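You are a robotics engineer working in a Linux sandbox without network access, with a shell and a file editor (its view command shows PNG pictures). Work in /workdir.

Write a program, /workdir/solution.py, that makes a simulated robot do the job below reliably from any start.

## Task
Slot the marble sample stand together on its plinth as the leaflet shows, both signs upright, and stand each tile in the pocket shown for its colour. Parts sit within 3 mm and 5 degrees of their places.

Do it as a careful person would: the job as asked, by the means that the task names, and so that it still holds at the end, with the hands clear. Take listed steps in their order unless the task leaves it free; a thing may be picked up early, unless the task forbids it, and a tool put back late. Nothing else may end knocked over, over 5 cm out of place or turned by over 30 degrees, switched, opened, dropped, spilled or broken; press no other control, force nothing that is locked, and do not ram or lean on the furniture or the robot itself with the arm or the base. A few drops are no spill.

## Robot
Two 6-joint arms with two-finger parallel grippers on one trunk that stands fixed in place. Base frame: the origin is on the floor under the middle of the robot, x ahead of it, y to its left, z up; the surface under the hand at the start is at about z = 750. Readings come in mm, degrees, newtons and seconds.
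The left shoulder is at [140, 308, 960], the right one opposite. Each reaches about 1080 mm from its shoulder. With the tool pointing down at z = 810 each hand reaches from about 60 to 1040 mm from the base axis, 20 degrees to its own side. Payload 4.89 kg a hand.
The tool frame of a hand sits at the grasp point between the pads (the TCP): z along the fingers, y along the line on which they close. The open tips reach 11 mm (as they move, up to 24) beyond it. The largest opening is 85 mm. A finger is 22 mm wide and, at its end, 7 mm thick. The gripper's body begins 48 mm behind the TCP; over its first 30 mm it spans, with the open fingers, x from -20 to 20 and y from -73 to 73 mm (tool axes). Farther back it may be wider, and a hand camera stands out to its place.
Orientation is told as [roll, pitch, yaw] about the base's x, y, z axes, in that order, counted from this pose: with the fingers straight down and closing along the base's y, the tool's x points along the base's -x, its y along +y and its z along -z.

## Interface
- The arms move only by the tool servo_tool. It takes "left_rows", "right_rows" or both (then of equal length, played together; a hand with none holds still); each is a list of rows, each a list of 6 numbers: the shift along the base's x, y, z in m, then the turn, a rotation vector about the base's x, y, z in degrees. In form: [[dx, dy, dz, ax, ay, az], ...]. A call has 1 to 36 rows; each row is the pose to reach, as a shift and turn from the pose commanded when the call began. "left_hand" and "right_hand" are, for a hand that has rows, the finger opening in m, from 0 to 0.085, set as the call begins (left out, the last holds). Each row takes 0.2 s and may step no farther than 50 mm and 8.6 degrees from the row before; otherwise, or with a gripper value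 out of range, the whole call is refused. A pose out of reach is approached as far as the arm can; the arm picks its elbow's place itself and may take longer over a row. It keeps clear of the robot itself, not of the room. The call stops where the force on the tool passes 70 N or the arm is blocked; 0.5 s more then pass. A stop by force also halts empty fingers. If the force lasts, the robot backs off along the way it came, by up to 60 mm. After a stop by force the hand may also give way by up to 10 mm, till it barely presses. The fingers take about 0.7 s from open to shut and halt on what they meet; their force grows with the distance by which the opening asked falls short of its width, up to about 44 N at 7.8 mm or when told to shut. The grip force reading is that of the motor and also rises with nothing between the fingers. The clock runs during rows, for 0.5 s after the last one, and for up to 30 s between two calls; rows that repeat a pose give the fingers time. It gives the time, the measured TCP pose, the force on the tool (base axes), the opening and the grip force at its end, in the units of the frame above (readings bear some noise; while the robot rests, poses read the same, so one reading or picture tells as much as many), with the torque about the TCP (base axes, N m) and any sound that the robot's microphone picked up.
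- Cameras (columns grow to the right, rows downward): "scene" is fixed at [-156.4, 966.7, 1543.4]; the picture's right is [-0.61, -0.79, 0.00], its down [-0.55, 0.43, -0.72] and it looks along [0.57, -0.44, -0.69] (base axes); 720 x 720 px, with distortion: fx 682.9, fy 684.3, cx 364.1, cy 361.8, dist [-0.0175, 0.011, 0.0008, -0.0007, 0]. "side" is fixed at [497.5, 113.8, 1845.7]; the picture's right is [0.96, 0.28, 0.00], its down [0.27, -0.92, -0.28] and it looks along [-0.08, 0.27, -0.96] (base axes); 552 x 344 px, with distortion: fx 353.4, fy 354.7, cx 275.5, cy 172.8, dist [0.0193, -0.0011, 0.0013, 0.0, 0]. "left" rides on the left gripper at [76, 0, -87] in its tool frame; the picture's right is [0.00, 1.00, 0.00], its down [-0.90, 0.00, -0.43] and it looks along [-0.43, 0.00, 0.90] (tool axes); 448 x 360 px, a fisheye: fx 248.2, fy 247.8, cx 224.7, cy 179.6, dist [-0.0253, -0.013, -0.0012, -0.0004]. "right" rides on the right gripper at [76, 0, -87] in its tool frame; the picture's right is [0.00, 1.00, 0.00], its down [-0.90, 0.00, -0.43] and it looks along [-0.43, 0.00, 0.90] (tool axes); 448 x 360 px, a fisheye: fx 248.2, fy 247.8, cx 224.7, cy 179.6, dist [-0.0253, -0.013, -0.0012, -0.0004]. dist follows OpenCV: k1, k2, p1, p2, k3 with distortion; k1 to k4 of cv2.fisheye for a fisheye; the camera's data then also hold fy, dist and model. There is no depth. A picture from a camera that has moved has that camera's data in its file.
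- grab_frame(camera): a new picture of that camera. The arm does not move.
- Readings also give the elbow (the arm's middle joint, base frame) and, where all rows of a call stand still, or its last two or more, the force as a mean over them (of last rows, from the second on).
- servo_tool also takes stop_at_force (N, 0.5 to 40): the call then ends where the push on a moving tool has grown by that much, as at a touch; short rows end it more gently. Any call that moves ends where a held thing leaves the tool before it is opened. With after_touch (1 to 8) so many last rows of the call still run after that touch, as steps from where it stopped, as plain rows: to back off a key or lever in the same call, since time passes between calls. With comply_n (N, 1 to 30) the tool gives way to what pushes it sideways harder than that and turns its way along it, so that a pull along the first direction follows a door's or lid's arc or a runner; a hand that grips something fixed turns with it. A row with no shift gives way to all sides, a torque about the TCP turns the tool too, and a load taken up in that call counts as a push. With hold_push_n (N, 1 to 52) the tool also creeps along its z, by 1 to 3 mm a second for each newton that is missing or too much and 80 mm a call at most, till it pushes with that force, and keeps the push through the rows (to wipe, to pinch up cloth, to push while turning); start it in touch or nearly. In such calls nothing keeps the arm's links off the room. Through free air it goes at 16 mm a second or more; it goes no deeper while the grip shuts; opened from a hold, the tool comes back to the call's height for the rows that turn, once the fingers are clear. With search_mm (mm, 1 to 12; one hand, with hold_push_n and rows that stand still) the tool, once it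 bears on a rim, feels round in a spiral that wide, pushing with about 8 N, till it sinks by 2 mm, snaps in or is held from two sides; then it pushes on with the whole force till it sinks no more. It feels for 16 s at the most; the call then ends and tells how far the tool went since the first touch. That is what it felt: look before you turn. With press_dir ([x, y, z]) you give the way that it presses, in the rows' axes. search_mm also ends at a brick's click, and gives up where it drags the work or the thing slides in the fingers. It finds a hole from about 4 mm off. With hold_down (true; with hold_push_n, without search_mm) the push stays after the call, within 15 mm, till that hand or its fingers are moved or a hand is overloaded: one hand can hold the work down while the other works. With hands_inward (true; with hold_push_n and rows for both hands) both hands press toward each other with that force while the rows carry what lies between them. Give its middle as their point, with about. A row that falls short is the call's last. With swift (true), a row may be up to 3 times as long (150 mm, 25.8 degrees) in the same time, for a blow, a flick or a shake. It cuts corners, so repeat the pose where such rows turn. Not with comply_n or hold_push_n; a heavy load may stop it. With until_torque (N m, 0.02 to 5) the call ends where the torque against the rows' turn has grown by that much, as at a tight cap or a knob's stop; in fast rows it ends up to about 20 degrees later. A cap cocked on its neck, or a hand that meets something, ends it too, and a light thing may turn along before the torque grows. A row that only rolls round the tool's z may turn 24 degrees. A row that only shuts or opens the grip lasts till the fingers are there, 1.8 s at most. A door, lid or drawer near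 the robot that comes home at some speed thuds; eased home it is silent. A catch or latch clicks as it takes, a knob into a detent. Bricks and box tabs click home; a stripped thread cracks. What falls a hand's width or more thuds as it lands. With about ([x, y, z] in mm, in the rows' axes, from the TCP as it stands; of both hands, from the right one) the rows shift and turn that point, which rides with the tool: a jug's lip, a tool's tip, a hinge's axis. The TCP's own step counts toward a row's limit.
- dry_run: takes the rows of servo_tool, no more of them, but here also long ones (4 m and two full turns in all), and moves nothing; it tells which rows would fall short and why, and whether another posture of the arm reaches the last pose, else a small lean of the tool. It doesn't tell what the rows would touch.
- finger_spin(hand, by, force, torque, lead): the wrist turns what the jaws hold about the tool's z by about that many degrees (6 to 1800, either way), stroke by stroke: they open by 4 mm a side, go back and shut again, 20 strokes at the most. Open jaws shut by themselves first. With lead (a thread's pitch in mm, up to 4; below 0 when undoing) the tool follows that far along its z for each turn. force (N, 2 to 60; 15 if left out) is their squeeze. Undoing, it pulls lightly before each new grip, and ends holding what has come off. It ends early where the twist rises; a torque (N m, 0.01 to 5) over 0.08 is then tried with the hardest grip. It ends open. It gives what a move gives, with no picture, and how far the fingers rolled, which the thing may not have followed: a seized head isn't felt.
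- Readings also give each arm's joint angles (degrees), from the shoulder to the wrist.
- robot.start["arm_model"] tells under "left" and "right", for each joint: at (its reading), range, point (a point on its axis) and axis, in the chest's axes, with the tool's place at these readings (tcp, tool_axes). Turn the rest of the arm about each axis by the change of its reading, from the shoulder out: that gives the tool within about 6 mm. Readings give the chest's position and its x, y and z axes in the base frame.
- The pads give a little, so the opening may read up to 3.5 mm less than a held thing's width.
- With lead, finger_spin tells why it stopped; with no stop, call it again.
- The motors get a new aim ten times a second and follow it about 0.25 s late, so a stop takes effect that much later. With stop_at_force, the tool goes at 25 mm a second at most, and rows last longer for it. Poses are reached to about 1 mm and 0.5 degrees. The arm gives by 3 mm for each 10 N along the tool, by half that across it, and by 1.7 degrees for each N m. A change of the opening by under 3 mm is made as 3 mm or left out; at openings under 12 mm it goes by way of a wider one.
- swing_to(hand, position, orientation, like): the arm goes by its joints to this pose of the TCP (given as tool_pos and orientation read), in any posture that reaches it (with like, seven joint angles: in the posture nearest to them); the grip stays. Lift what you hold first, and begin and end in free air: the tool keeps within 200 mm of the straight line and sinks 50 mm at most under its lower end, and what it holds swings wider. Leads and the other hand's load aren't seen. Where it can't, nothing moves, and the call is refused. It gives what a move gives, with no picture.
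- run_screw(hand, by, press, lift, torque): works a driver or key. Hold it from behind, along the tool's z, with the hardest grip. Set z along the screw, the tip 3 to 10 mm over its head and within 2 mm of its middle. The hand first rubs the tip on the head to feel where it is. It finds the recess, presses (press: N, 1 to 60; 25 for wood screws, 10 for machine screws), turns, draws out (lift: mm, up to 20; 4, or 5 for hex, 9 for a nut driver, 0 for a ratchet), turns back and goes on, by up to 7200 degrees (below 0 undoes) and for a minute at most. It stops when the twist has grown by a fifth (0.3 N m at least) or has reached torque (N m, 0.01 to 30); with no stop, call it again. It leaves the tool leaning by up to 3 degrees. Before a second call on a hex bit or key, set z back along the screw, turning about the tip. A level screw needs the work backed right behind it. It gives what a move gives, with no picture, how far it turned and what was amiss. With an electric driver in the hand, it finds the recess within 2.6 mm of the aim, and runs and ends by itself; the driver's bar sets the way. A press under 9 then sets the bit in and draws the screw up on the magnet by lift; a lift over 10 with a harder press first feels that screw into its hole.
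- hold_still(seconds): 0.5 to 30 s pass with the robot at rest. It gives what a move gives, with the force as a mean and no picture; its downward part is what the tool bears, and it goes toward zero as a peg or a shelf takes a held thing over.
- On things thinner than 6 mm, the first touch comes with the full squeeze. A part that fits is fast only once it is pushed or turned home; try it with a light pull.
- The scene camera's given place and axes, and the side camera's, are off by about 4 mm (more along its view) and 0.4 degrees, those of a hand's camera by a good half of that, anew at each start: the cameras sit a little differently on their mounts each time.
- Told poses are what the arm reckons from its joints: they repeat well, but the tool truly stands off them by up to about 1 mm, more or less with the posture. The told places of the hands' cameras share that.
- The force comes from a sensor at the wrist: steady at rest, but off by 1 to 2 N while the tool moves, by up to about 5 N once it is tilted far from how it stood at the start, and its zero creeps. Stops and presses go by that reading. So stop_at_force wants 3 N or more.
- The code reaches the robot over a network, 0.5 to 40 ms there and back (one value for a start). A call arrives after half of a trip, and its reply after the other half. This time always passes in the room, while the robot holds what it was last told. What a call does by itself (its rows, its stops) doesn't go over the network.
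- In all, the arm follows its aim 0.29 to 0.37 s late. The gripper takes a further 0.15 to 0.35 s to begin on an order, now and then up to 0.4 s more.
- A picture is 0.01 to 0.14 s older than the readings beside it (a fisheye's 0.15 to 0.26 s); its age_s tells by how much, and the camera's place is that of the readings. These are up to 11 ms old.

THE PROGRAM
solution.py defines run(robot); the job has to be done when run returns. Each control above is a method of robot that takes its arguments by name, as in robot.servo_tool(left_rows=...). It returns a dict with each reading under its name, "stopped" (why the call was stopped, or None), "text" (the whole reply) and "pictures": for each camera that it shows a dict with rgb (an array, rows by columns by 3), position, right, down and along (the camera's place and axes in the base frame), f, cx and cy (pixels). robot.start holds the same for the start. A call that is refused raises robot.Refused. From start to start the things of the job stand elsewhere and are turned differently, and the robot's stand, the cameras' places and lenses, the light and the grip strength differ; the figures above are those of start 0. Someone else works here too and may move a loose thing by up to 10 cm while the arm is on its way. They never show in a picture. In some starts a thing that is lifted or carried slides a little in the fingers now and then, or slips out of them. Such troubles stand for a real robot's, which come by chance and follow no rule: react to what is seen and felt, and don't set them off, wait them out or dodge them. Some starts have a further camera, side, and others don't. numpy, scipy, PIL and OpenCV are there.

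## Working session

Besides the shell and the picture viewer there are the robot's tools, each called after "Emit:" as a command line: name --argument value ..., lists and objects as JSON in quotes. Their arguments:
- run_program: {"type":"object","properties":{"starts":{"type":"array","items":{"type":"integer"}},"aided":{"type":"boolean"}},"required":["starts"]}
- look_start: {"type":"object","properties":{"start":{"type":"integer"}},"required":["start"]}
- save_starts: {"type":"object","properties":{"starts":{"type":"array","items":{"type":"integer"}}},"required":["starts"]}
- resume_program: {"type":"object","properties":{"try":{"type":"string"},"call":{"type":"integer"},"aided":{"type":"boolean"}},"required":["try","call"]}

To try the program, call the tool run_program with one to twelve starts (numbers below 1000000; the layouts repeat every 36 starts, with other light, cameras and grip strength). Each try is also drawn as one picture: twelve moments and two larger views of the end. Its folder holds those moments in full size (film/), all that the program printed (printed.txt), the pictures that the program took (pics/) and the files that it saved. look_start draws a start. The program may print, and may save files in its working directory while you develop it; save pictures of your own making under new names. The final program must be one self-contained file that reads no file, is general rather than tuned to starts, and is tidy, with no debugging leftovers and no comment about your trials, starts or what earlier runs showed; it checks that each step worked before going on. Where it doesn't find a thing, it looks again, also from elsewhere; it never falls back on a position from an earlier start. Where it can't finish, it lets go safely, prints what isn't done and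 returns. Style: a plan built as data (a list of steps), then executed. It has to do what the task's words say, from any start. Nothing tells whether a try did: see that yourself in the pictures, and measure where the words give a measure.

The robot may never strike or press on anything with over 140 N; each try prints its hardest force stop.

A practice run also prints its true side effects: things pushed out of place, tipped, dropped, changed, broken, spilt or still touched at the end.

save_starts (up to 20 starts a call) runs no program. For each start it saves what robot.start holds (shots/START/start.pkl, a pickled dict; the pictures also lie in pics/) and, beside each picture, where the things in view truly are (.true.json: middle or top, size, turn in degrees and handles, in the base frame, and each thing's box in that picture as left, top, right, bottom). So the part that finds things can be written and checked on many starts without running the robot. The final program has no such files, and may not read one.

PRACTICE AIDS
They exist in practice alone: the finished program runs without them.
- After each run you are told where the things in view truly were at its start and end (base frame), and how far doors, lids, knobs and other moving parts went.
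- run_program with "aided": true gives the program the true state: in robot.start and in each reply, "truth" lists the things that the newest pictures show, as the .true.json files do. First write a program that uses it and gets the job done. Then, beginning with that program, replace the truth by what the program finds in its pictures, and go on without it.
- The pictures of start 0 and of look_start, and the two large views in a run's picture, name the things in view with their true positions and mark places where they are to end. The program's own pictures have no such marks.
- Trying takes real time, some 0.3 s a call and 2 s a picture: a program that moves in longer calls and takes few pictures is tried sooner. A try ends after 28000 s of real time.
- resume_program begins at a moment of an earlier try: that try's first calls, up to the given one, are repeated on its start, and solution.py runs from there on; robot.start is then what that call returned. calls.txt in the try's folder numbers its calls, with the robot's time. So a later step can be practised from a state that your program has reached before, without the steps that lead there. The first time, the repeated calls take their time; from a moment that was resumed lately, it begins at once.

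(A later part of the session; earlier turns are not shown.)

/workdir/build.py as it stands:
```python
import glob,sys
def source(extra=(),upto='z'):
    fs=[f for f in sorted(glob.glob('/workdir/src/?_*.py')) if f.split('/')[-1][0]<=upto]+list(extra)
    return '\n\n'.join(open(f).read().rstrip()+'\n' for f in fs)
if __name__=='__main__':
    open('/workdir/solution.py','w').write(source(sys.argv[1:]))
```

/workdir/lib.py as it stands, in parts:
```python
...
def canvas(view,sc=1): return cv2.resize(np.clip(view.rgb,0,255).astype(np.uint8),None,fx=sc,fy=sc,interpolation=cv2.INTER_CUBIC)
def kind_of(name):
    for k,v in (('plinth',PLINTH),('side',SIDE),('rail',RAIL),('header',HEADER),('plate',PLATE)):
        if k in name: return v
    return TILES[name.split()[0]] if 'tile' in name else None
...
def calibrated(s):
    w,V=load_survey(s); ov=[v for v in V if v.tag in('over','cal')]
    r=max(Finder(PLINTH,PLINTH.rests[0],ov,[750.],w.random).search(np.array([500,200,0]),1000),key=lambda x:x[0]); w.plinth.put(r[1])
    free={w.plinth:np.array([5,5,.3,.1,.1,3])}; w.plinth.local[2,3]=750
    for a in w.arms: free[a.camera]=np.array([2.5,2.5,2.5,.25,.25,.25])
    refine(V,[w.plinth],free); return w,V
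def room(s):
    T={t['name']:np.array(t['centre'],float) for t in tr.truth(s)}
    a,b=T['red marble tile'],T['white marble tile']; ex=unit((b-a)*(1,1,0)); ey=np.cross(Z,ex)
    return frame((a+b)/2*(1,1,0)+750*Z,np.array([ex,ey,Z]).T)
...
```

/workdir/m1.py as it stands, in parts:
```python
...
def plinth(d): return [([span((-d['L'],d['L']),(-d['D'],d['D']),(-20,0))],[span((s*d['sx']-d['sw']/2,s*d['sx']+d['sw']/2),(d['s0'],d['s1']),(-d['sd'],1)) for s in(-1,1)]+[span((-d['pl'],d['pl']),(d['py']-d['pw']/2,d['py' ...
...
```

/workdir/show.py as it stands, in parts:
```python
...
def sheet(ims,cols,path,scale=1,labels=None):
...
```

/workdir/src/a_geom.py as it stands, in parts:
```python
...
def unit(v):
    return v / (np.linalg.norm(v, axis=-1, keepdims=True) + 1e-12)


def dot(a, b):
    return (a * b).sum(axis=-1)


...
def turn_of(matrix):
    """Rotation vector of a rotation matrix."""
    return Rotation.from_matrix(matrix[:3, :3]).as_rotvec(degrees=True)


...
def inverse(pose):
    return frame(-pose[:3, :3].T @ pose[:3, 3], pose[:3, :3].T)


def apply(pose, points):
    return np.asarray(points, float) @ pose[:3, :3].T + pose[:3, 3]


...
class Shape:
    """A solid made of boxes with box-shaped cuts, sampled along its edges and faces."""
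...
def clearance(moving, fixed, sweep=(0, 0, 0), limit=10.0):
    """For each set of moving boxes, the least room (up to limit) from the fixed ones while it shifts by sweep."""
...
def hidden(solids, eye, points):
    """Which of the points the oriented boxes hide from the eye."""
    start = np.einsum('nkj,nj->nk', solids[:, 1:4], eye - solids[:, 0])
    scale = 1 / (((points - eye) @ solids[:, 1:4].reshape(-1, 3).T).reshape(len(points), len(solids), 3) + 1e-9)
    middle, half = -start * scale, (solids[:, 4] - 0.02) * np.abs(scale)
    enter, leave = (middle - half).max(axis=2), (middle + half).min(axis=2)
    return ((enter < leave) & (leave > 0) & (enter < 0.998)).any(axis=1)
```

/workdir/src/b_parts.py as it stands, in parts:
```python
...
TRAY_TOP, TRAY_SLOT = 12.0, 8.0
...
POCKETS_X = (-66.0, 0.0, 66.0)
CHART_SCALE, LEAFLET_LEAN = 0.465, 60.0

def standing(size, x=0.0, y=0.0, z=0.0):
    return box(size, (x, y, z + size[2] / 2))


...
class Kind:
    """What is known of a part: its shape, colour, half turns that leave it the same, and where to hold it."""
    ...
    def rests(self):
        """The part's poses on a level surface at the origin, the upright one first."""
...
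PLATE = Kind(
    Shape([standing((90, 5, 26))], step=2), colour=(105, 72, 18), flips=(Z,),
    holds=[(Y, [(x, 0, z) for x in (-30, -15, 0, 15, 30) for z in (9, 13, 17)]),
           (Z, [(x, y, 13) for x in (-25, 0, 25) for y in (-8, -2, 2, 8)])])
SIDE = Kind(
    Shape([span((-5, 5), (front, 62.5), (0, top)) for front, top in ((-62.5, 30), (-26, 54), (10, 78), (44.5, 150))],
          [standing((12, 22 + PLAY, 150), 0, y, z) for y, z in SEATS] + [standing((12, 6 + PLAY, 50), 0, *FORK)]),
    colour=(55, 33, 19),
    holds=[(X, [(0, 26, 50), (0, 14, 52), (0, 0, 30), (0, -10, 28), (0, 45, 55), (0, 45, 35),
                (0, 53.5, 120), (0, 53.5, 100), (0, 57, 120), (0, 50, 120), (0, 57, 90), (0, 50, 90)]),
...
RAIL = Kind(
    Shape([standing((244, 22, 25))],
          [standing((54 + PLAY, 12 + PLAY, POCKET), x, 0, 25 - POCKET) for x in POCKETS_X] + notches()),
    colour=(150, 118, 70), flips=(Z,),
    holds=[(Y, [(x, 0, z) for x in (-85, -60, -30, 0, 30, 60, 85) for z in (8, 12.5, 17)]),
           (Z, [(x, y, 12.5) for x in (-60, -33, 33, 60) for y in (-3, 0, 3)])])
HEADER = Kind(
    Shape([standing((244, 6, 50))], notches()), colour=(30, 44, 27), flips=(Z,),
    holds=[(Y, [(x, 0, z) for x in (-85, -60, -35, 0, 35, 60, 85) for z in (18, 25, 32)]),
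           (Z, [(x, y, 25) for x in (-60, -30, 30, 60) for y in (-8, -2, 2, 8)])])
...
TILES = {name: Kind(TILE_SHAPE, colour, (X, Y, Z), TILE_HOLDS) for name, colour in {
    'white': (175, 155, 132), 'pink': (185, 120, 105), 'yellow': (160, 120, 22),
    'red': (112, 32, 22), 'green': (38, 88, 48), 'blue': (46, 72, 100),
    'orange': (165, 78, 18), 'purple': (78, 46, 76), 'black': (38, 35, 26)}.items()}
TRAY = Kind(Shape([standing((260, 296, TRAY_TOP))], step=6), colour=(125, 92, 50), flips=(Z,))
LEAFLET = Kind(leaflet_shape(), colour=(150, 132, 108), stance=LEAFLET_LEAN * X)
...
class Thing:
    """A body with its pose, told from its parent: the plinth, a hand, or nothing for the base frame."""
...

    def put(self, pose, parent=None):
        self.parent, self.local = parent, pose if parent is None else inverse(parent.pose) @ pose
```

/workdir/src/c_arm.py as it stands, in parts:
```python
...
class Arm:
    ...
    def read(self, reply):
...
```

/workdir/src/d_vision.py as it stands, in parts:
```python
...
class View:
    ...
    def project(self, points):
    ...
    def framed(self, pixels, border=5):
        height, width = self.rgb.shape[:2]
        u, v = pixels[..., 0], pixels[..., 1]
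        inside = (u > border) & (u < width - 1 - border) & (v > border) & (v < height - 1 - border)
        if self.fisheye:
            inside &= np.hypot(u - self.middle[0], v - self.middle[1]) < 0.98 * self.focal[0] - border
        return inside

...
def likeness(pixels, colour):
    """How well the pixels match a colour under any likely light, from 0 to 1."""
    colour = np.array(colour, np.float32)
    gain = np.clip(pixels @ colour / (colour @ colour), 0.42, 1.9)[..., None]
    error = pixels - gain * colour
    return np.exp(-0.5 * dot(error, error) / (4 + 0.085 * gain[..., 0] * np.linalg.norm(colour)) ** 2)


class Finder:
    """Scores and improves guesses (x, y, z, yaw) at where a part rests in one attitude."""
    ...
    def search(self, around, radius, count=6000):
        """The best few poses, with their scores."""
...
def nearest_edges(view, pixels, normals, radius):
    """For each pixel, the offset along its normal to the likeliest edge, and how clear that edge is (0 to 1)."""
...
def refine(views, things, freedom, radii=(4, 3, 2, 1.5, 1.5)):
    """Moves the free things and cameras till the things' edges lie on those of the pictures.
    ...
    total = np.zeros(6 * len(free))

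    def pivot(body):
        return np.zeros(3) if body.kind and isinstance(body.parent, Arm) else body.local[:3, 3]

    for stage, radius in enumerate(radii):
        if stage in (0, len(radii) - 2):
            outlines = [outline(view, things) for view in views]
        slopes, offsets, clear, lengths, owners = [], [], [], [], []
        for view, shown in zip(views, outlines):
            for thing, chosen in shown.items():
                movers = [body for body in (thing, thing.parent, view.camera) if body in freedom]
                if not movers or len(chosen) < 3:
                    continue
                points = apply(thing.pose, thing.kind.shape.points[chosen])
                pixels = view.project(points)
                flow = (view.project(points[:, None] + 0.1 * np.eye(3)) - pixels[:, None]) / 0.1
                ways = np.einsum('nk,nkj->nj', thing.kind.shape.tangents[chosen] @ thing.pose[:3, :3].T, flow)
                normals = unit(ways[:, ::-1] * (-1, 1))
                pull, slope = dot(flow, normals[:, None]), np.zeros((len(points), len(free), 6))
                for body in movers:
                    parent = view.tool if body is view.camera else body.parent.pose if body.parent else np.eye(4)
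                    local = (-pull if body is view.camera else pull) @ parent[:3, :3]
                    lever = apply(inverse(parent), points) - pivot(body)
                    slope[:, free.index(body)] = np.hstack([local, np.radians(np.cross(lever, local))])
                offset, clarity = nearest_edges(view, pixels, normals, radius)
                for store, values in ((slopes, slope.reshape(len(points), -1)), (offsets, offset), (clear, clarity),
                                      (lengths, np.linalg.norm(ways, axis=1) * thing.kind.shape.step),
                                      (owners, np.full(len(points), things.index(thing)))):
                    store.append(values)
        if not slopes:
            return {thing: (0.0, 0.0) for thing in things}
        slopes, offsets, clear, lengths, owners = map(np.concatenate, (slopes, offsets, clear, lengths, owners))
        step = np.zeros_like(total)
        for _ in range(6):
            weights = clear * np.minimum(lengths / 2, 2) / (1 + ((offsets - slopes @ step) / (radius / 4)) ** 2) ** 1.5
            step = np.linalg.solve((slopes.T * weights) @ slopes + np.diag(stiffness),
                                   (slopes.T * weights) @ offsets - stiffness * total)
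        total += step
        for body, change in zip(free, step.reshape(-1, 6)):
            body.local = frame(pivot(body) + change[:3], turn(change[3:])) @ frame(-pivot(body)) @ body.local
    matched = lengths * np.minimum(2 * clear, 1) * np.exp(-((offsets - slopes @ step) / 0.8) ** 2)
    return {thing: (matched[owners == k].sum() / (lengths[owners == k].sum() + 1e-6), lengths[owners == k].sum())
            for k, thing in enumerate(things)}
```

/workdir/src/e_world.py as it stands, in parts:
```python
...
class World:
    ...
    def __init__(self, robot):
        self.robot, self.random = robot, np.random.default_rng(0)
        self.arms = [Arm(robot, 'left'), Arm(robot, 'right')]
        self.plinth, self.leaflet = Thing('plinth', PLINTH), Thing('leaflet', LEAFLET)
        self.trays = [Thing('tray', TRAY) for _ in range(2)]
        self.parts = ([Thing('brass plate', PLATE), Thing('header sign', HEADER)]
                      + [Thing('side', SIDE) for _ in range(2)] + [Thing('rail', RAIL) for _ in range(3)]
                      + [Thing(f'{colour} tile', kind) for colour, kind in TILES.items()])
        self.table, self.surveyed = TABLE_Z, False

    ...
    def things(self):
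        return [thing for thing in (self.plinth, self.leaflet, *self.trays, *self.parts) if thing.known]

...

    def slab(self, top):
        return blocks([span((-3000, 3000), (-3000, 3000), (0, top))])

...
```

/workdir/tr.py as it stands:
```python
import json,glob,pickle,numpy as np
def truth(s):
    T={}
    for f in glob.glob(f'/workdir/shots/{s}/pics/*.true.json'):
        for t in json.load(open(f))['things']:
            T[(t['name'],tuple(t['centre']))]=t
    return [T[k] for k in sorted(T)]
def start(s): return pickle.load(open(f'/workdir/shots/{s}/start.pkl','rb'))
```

View /workdir/v/a.png

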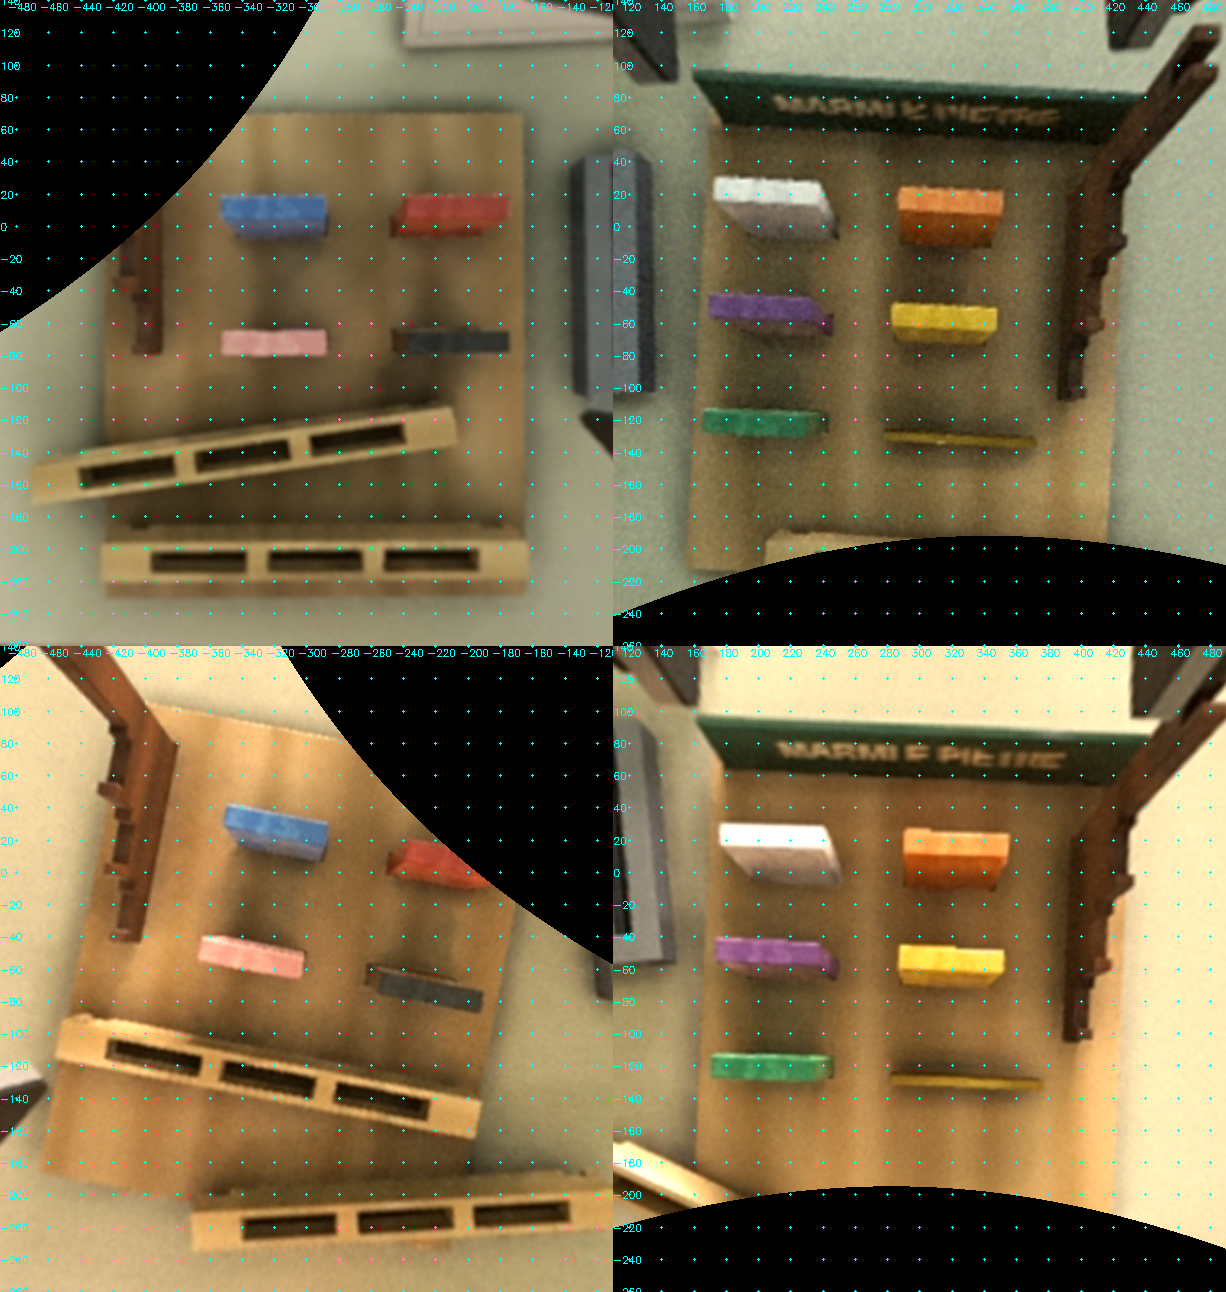

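```bash
cd /workdir && python - <<'E'
s=open('src/b_parts.py').read()
s=s.replace("TRAY = Kind(Shape([standing((260, 296, TRAY_TOP))], step=6), colour=(125, 92, 50), flips=(Z,))",
"TRAYS = [Kind(Shape([standing((260, depth, TRAY_TOP))], step=6), colour=(125, 97, 55), flips=(Z,)) for depth in (298, 282)]")
open('src/b_parts.py','w').write(s)
s=open('src/e_world.py').read()
s=s.replace("[Thing('tray', TRAY) for _ in range(2)]","[Thing('tray', kind) for kind in TRAYS]")
open('src/e_world.py','w').write(s)
s=open('src/d_vision.py').read()
s=s.replace("""                offset, clarity = nearest_edges(view, pixels, normals, radius)
                for store, values in ((slopes, slope.reshape(len(points), -1)), (offsets, offset), (clear, clarity),
                                      (lengths, np.linalg.norm(ways, axis=1) * thing.kind.shape.step),
                                      (owners, np.full(len(points), things.index(thing)))):
                    store.append(values)
        if not slopes:
            return {thing: (0.0, 0.0) for thing in things}
        slopes, offsets, clear, lengths, owners = map(np.concatenate, (slopes, offsets, clear, lengths, owners))
""","""                sights = (view.eye - points) @ thing.pose[:3, :3]
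                creases = (dot(thing.kind.shape.normals[chosen], sights[:, None]) > 0).all(axis=1)
                rows.append((slope.reshape(len(points), -1), *nearest_edges(view, pixels, normals, radius), creases,
                             np.linalg.norm(ways, axis=1) * thing.kind.shape.step, [things.index(thing)] * len(points)))
        if not rows:
            return {thing: (0.0, 0.0) for thing in things}
        slopes, offsets, clear, creases, lengths, owners = map(np.concatenate, zip(*rows))
""")
s=s.replace("        slopes, offsets, clear, lengths, owners = [], [], [], [], []\n","        rows = []\n")
s=s.replace("""    matched = lengths * np.minimum(2 * clear, 1) * np.exp(-((offsets - slopes @ step) / 0.8) ** 2)
""","""    matched = lengths * np.minimum(2 * clear, 1) * np.exp(-((offsets - slopes @ step) / 0.8) ** 2)
    lengths = np.where(creases, matched + 0.3 * (lengths - matched), lengths)
""")
s=s.rstrip()+'''


def surface(thing, views, things):
    """The colours that the pictures show on the thing's faces, and the area of picture that each stands for."""
    solids = np.vstack([other.solids for other in things])
    points, normals = apply(thing.pose, thing.kind.shape.skin), thing.kind.shape.skin_normals @ thing.pose[:3, :3].T
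    colours, areas = [np.zeros((1, 3))], [[1e-6]]
    for view in views:
        pixels, facing = view.project(points), dot(normals, unit(view.eye - points))
        shown = np.flatnonzero(view.framed(pixels) & (facing > 0.25))
        shown = shown[~hidden(np.vstack([solids, view.fingers]), view.eye, points[shown])]
        if len(shown):
            colours.append(view.colours(pixels[shown]))
            areas.append(facing[shown] * (view.focal[0] / np.linalg.norm(view.eye - points[shown], axis=1)) ** 2)
    return np.vstack(colours), np.concatenate(areas)


def colour_gap(a, b):
    """How far two colours are apart, with little regard to how brightly they are lit."""
    ratio = np.log((np.maximum(a, 0) + 8) / np.add(b, 8))
    return np.hypot(ratio.mean() / 0.6, np.linalg.norm(ratio - ratio.mean()) / 0.1)
'''
open('src/d_vision.py','w').write(s)
E
cat > src/f_scout.py <<'E'
# ---------------------------------------------------------------- finding things

LOOSE = np.array([3, 3, 2, 3, 3, 3])
LEVEL = np.array([4, 4, 0.5, 0.05, 0.05, 3])
MOUNTED = np.array([2.5, 2.5, 2.5, 0.25, 0.25, 0.25])
CONVINCING = 0.5


class Scout:
    """Finds things in pictures and keeps the world up to date."""

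    def __init__(self, world):
        self.world = world

    def freedom(self, thing):
        return LOOSE if thing.kind.holds or thing.kind is LEAFLET else LEVEL

    def sightings(self, kind, views, around, radius, rests):
        """Likely poses of a kind of thing, each with its merit and the colour that it shows."""
        world = self.world
        heights = (0, TRAY_TOP - TRAY_SLOT, TRAY_TOP) if kind.holds else (LEAFLET_FOOT if kind is LEAFLET else 0,)
        guesses = [guess for rest in kind.rests[:rests] for guess in
                   Finder(kind, rest, views, np.add(heights, world.table), world.random).search(around, radius)]
        for score, pose in sorted(guesses, key=lambda guess: -guess[0])[:12 if kind is RAIL else 6]:
            thing = Thing('guess', kind, pose)
            if score > 0.15 and not world.overlaps(thing, world.things):
                near = [thing] + [other for other in world.things if other.near(thing, 150)]
                support, length = refine(views, near, {thing: self.freedom(thing)}, (3, 2, 1.5, 1.5))[thing]
                colours, areas = surface(thing, views, near)
                share = np.average(likeness(colours, kind.colour), weights=areas)
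                yield support * length / (length + 30) * share ** 0.4, thing, np.median(colours, axis=0)

    def find(self, wanted, views, around, radius, rests=1):
        """Looks for the things that are not known yet, in their first few rests; tells whether all are known now."""
        wanted, taken = [thing for thing in wanted if not thing.known], []
        seen = [sighting for kind in dict.fromkeys(thing.kind for thing in wanted)
                for sighting in self.sightings(kind, views, around, radius, max(rests, 1 + (kind is RAIL)))]
        self.log = sorted(seen, key=lambda sighting: -sighting[0])
        for merit, guess, colour in sorted(seen, key=lambda sighting: -sighting[0]):
            others, shape = [other for other, _ in taken], guess.kind.shape
            spare = sum(thing.kind.shape is shape for thing in wanted) - sum(other.kind.shape is shape for other in others)
            if merit > CONVINCING and spare and not self.world.overlaps(guess, others):
                taken.append((guess, colour))
        costs = np.array([[colour_gap(colour, thing.kind.colour) ** 2 if guess.kind.shape is thing.kind.shape else 1e6
                           for thing in wanted] for guess, colour in taken]).reshape(len(taken), len(wanted))
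        for i, j in zip(*linear_sum_assignment(costs)):
            wanted[j].put(taken[i][0].pose)
        return all(thing.known for thing in wanted)
E
python - <<'E'
s=open('/workdir/src/b_parts.py').read()
s=s.replace("CHART_SCALE, LEAFLET_LEAN = 0.465, 60.0","CHART_SCALE, LEAFLET_LEAN, LEAFLET_FOOT = 0.465, 60.0, 8.0")
s=s.replace("""    def put(self, pose""","""    def near(self, other, distance):
        sizes = sum(np.linalg.norm(thing.kind.shape.size) for thing in (self, other))
        return np.linalg.norm(self.centre - other.centre) < distance + sizes / 2

    def put(self, pose""")
s=s.replace("""'white': (175, 155, 132), 'pink': (185, 120, 105), 'yellow': (160, 120, 22),
    'red': (112, 32, 22), 'green': (38, 88, 48), 'blue': (46, 72, 100),
    'orange': (165, 78, 18), 'purple': (78, 46, 76), 'black': (38, 35, 26)""","""'white': (160, 145, 122), 'pink': (175, 125, 110), 'yellow': (165, 132, 36),
    'red': (112, 42, 25), 'green': (46, 90, 56), 'blue': (54, 74, 102),
    'orange': (150, 78, 23), 'purple': (82, 56, 86), 'black': (42, 41, 33)""")
open('/workdir/src/b_parts.py','w').write(s)
s=open('/workdir/src/e_world.py').read()
s=s.replace("""    def slab(""","""    def overlaps(self, thing, others):
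        \"\"\"Whether the thing would be inside one of the others; parts may be sunk in a tray.\"\"\"
        solids = [other.solids for other in others if other.kind not in TRAYS or not thing.kind.holds]
        return bool(solids) and clearance(thing.solids, np.vstack(solids)) < -2.5

    def slab(""")
open('/workdir/src/e_world.py','w').write(s)
E
cat > _b.py <<'E'
from lib import *
cols={}
for s in map(int,sys.argv[1:]):
    w,V=calibrated(s); c=w.plinth.centre; T=tr.truth(s); F=room(s); S=Scout(w); t0=time.time()
    ov=[v for v in V if v.tag in('over','cal')]
    S.find([w.leaflet]+w.trays,ov,c,480); o=f'start {s} '+' '.join(f'{m:.2f}' for m,t,_ in S.log[:1])
    print(o,[ (apply(inverse(F),t.centre).round(),round(turn_of(inverse(F)@t.pose)[2])) if t.known else None for t in [w.leaflet]+w.trays],round(time.time()-t0,1))
    for tray in w.trays:
        if not tray.known: continue
        vs=[v for v in V if v.tag=='over' or (v.tag=='tray' and apply(inverse(F),v.eye)[0]*apply(inverse(F),tray.centre)[0]>0)]
        before=[p for p in w.parts if p.known]; S.find(w.parts,vs,tray.centre,260)
        new=[p for p in w.parts if p.known and p not in before]; o=[]
        for p in new:
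            m,t,col=next(x for x in S.log if np.allclose(x[1].pose,p.pose)); cols.setdefault(p.name,[]).append(col)
            e=min([np.linalg.norm(p.centre-x['centre']) for x in T if kind_of(x['name']) is p.kind] or [-1])
            o.append(f"{p.name.split()[0]} {m:.2f}"+(f' ERR{e:.0f}' if e>3 else '')+('' if p.pose[2,2]>.999 else f' tilt{np.degrees(np.arccos(p.pose[2,2])):.0f}'))
        rest=[(round(m,2),[k for k,v in dict(TILES,plate=PLATE,header=HEADER,side=SIDE,rail=RAIL).items() if v is t.kind][0]) for m,t,_ in S.log if not w.overlaps(t,w.things)][:2]
        print('  ',', '.join(o),'| false',rest,round(time.time()-t0,1))
    print('   missing',[p.name for p in w.parts if not p.known])
for k,v in cols.items(): print(k,np.median(v,axis=0).round(),np.round(max(colour_gap(x,np.median(v,axis=0)) for x in v),1))
E
python _b.py 0 1 2 3 6 16 27 30 2>&1 | sed 's/array//g; s/np.float64//g'
```

```text
start 0 0.81 [(([ -3., 227., 136.]), 4), (([-289.,  -83.,    6.]), 4), (([290., -60.,   7.]), -3)] 2.5
   side 0.66 ERR3, rail 0.77 tilt89, rail 0.76, pink 0.76, red 0.60, blue 0.72, black 0.78 | false [((0.49), 'plate'), ((0.49), 'plate')] 13.8
   brass 0.73, header 0.62 ERR4, side 0.69, rail 0.78, white 0.76, yellow 0.79, green 0.70, orange 0.67, purple 0.74 | false [((0.35), 'orange'), ((0.32), 'rail')] 22.7
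   missing []
start 1 0.71 [(([-38., 200., 132.]), 2), (([-296.,  -68.,    6.]), -180), (([292., -84.,   5.]), -3)] 2.7
   side 0.66, rail 0.77, rail 0.70, pink 0.78, red 0.56, blue 0.72, black 0.66 | false [((0.42), 'pink'), ((0.38), 'pink')] 15.4
   brass 0.73, header 0.64 ERR3, side 0.70, rail 0.76, white 0.77, yellow 0.78, green 0.69, orange 0.68, purple 0.70 | false [] 24.3
   missing []
start 2 0.76 [(([ 13., 213., 134.]), -8), (([294., -68.,   5.]), -1), (([-298.,  -66.,    4.]), -4)] 2.4
   brass 0.67, header 0.63 ERR3, side 0.65, rail 0.85 tilt88, white 0.77, yellow 0.79, green 0.67, orange 0.73, purple 0.70 | false [((0.6), 'plate'), ((0.52), 'plate')] 14.6
   side 0.73, rail 0.81, rail 0.79, pink 0.80, red 0.64, blue 0.73, black 0.73 | false [((0.29), 'side'), ((0.29), 'side')] 21.8
   missing []
start 3 0.60 [None, (([-291.,  -73.,    7.]), 175), (([300., -64.,   8.]), -87)] 3.3
   brass 0.50 tilt4, rail 0.71, white 0.70 ERR524, red 0.59, blue 0.53, black 0.72 | false [((0.49), 'plate'), ((0.48), 'pink')] 11.8
   header 0.51 ERR4, side 0.62, rail 0.64, green 0.52, orange 0.54, purple 0.51 | false [((0.45), 'yellow'), ((0.39), 'yellow')] 18.2
   missing ['side', 'rail', 'pink tile', 'yellow tile']
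start 6 0.74 [(([-40., 213., 134.]), 1), (([296., -69.,   5.]), -3), (([-311.,  -54.,    3.]), -11)] 2.5
   brass 0.76, side 0.67, rail 0.72 tilt10, pink 0.75 ERR555, yellow 0.75, green 0.64, orange 0.60, purple 0.61 | false [((0.53), 'plate'), ((0.48), 'rail')] 15.1
   side 0.74, rail 0.79, rail 0.79, red 0.68, blue 0.60 ERR3, black 0.70 ERR4 | false [((0.48), 'white'), ((0.3), 'black')] 23.1
   missing ['header sign', 'white tile']
start 16 0.72 [(([-67., 243., 133.]), -1), (([287., -70.,   9.]), -5), (([-302.,  -57.,    7.]), 171)] 3.5
   brass 0.78, header 0.66 ERR6, side 0.66 ERR4, rail 0.77 tilt8, white 0.78, yellow 0.76 ERR4, green 0.71 ERR3, orange 0.72 ERR4, purple 0.72 ERR3 | false [((0.34), 'plate'), ((0.32), 'white')] 15.5
   side 0.72, rail 0.82, rail 0.77, pink 0.80, red 0.58, blue 0.72, black 0.75 ERR4 | false [((0.33), 'pink'), ((0.2), 'red')] 22.4
   missing []
start 27 0.72 [(([ 67., 204., 129.]), 0), (([317., -63.,   7.]), -86), None] 2.3
   brass 0.67, header 0.54 ERR4 tilt4, side 0.61, rail 0.72, white 0.75, yellow 0.76, green 0.66, orange 0.62, purple 0.64 | false [((0.43), 'orange'), ((0.4), 'plate')] 13.1
   missing ['side', 'rail', 'rail', 'pink tile', 'red tile', 'blue tile', 'black tile']
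start 30 0.69 [(([-70., 199., 135.]), 3), None, (([305., -71.,   9.]), -91)] 3.2
   brass 0.63, header 0.63 ERR3, side 0.66, rail 0.69, white 0.71, yellow 0.73, green 0.62, orange 0.66, purple 0.67 | false [((0.56), 'plate'), ((0.52), 'plate')] 15.9
   missing ['side', 'rail', 'rail', 'pink tile', 'red tile', 'blue tile', 'black tile']
side [56. 35. 20.] 2.4
rail [138. 119.  74.] 2.0
pink tile [170. 124. 110.] 1.1
red tile [111.  41.  23.] 1.6
blue tile [62. 76. 94.] 1.9
black tile [46. 42. 32.] 2.1
brass plate [84. 62. 20.] 2.0
header sign [44. 43. 25.] 1.3
white tile [124. 107.  89.] 1.6
yellow tile [193. 163.  45.] 1.2
green tile [ 52. 105.  62.] 1.9
orange tile [115.  60.  20.] 2.4
purple tile [ 99.  68. 106.] 1.2
```

```bash
cd /workdir && cat > _a.py <<'E'
from lib import *
ims=[];lab=[]
for s in (0,1,2,3,6,16,27,30):
    w,V=calibrated(s); o=[]
    for v in V:
        c,a=surface(w.plinth,[v],[w.plinth])
        if len(a)>200: o.append(v.hand[0]+'%d,%d,%d'%tuple(np.median(c,axis=0)))
    print(s,*o)
    if s in(3,6,27,30):
        for v in [V[0]]+[v for v in V if v.tag=='tray'][:3]: ims.append(canvas(v)); lab.append(f'{s} {v.hand}')
sheet(ims,4,'v/a.png',.85,lab)
E
python _a.py
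```

```text
0 l97,104,95 l97,105,96 l87,95,86 l91,98,90 l82,90,82 l86,93,86 l94,102,93
1 r86,92,87 r89,95,91 r85,91,86 r81,87,82 r86,92,89 r74,80,76 l86,91,87 l78,82,79 l81,85,82
2 l84,86,73 l85,86,74 l91,92,79 l78,80,68 l73,75,64 l74,76,64
3 l135,148,147 l100,111,111 l120,132,130 l116,128,127 l108,121,122 l107,117,116 r102,108,107
6 l103,98,83 l86,81,69 l99,94,80 l97,92,78 l101,97,82 l96,91,77
16 l95,101,95 l85,91,85 l84,89,83 l73,78,72 l80,85,81 l80,85,81 r106,108,96 r96,96,86 r95,96,85
27 l87,91,84 l80,84,78 l80,84,78 l84,89,82 l78,82,76 l87,92,85 l88,92,86
30 r87,96,96 r83,91,92 r87,95,95 r79,87,87 r90,99,100 r83,91,92 l107,117,116 l84,91,90 l85,92,92
```

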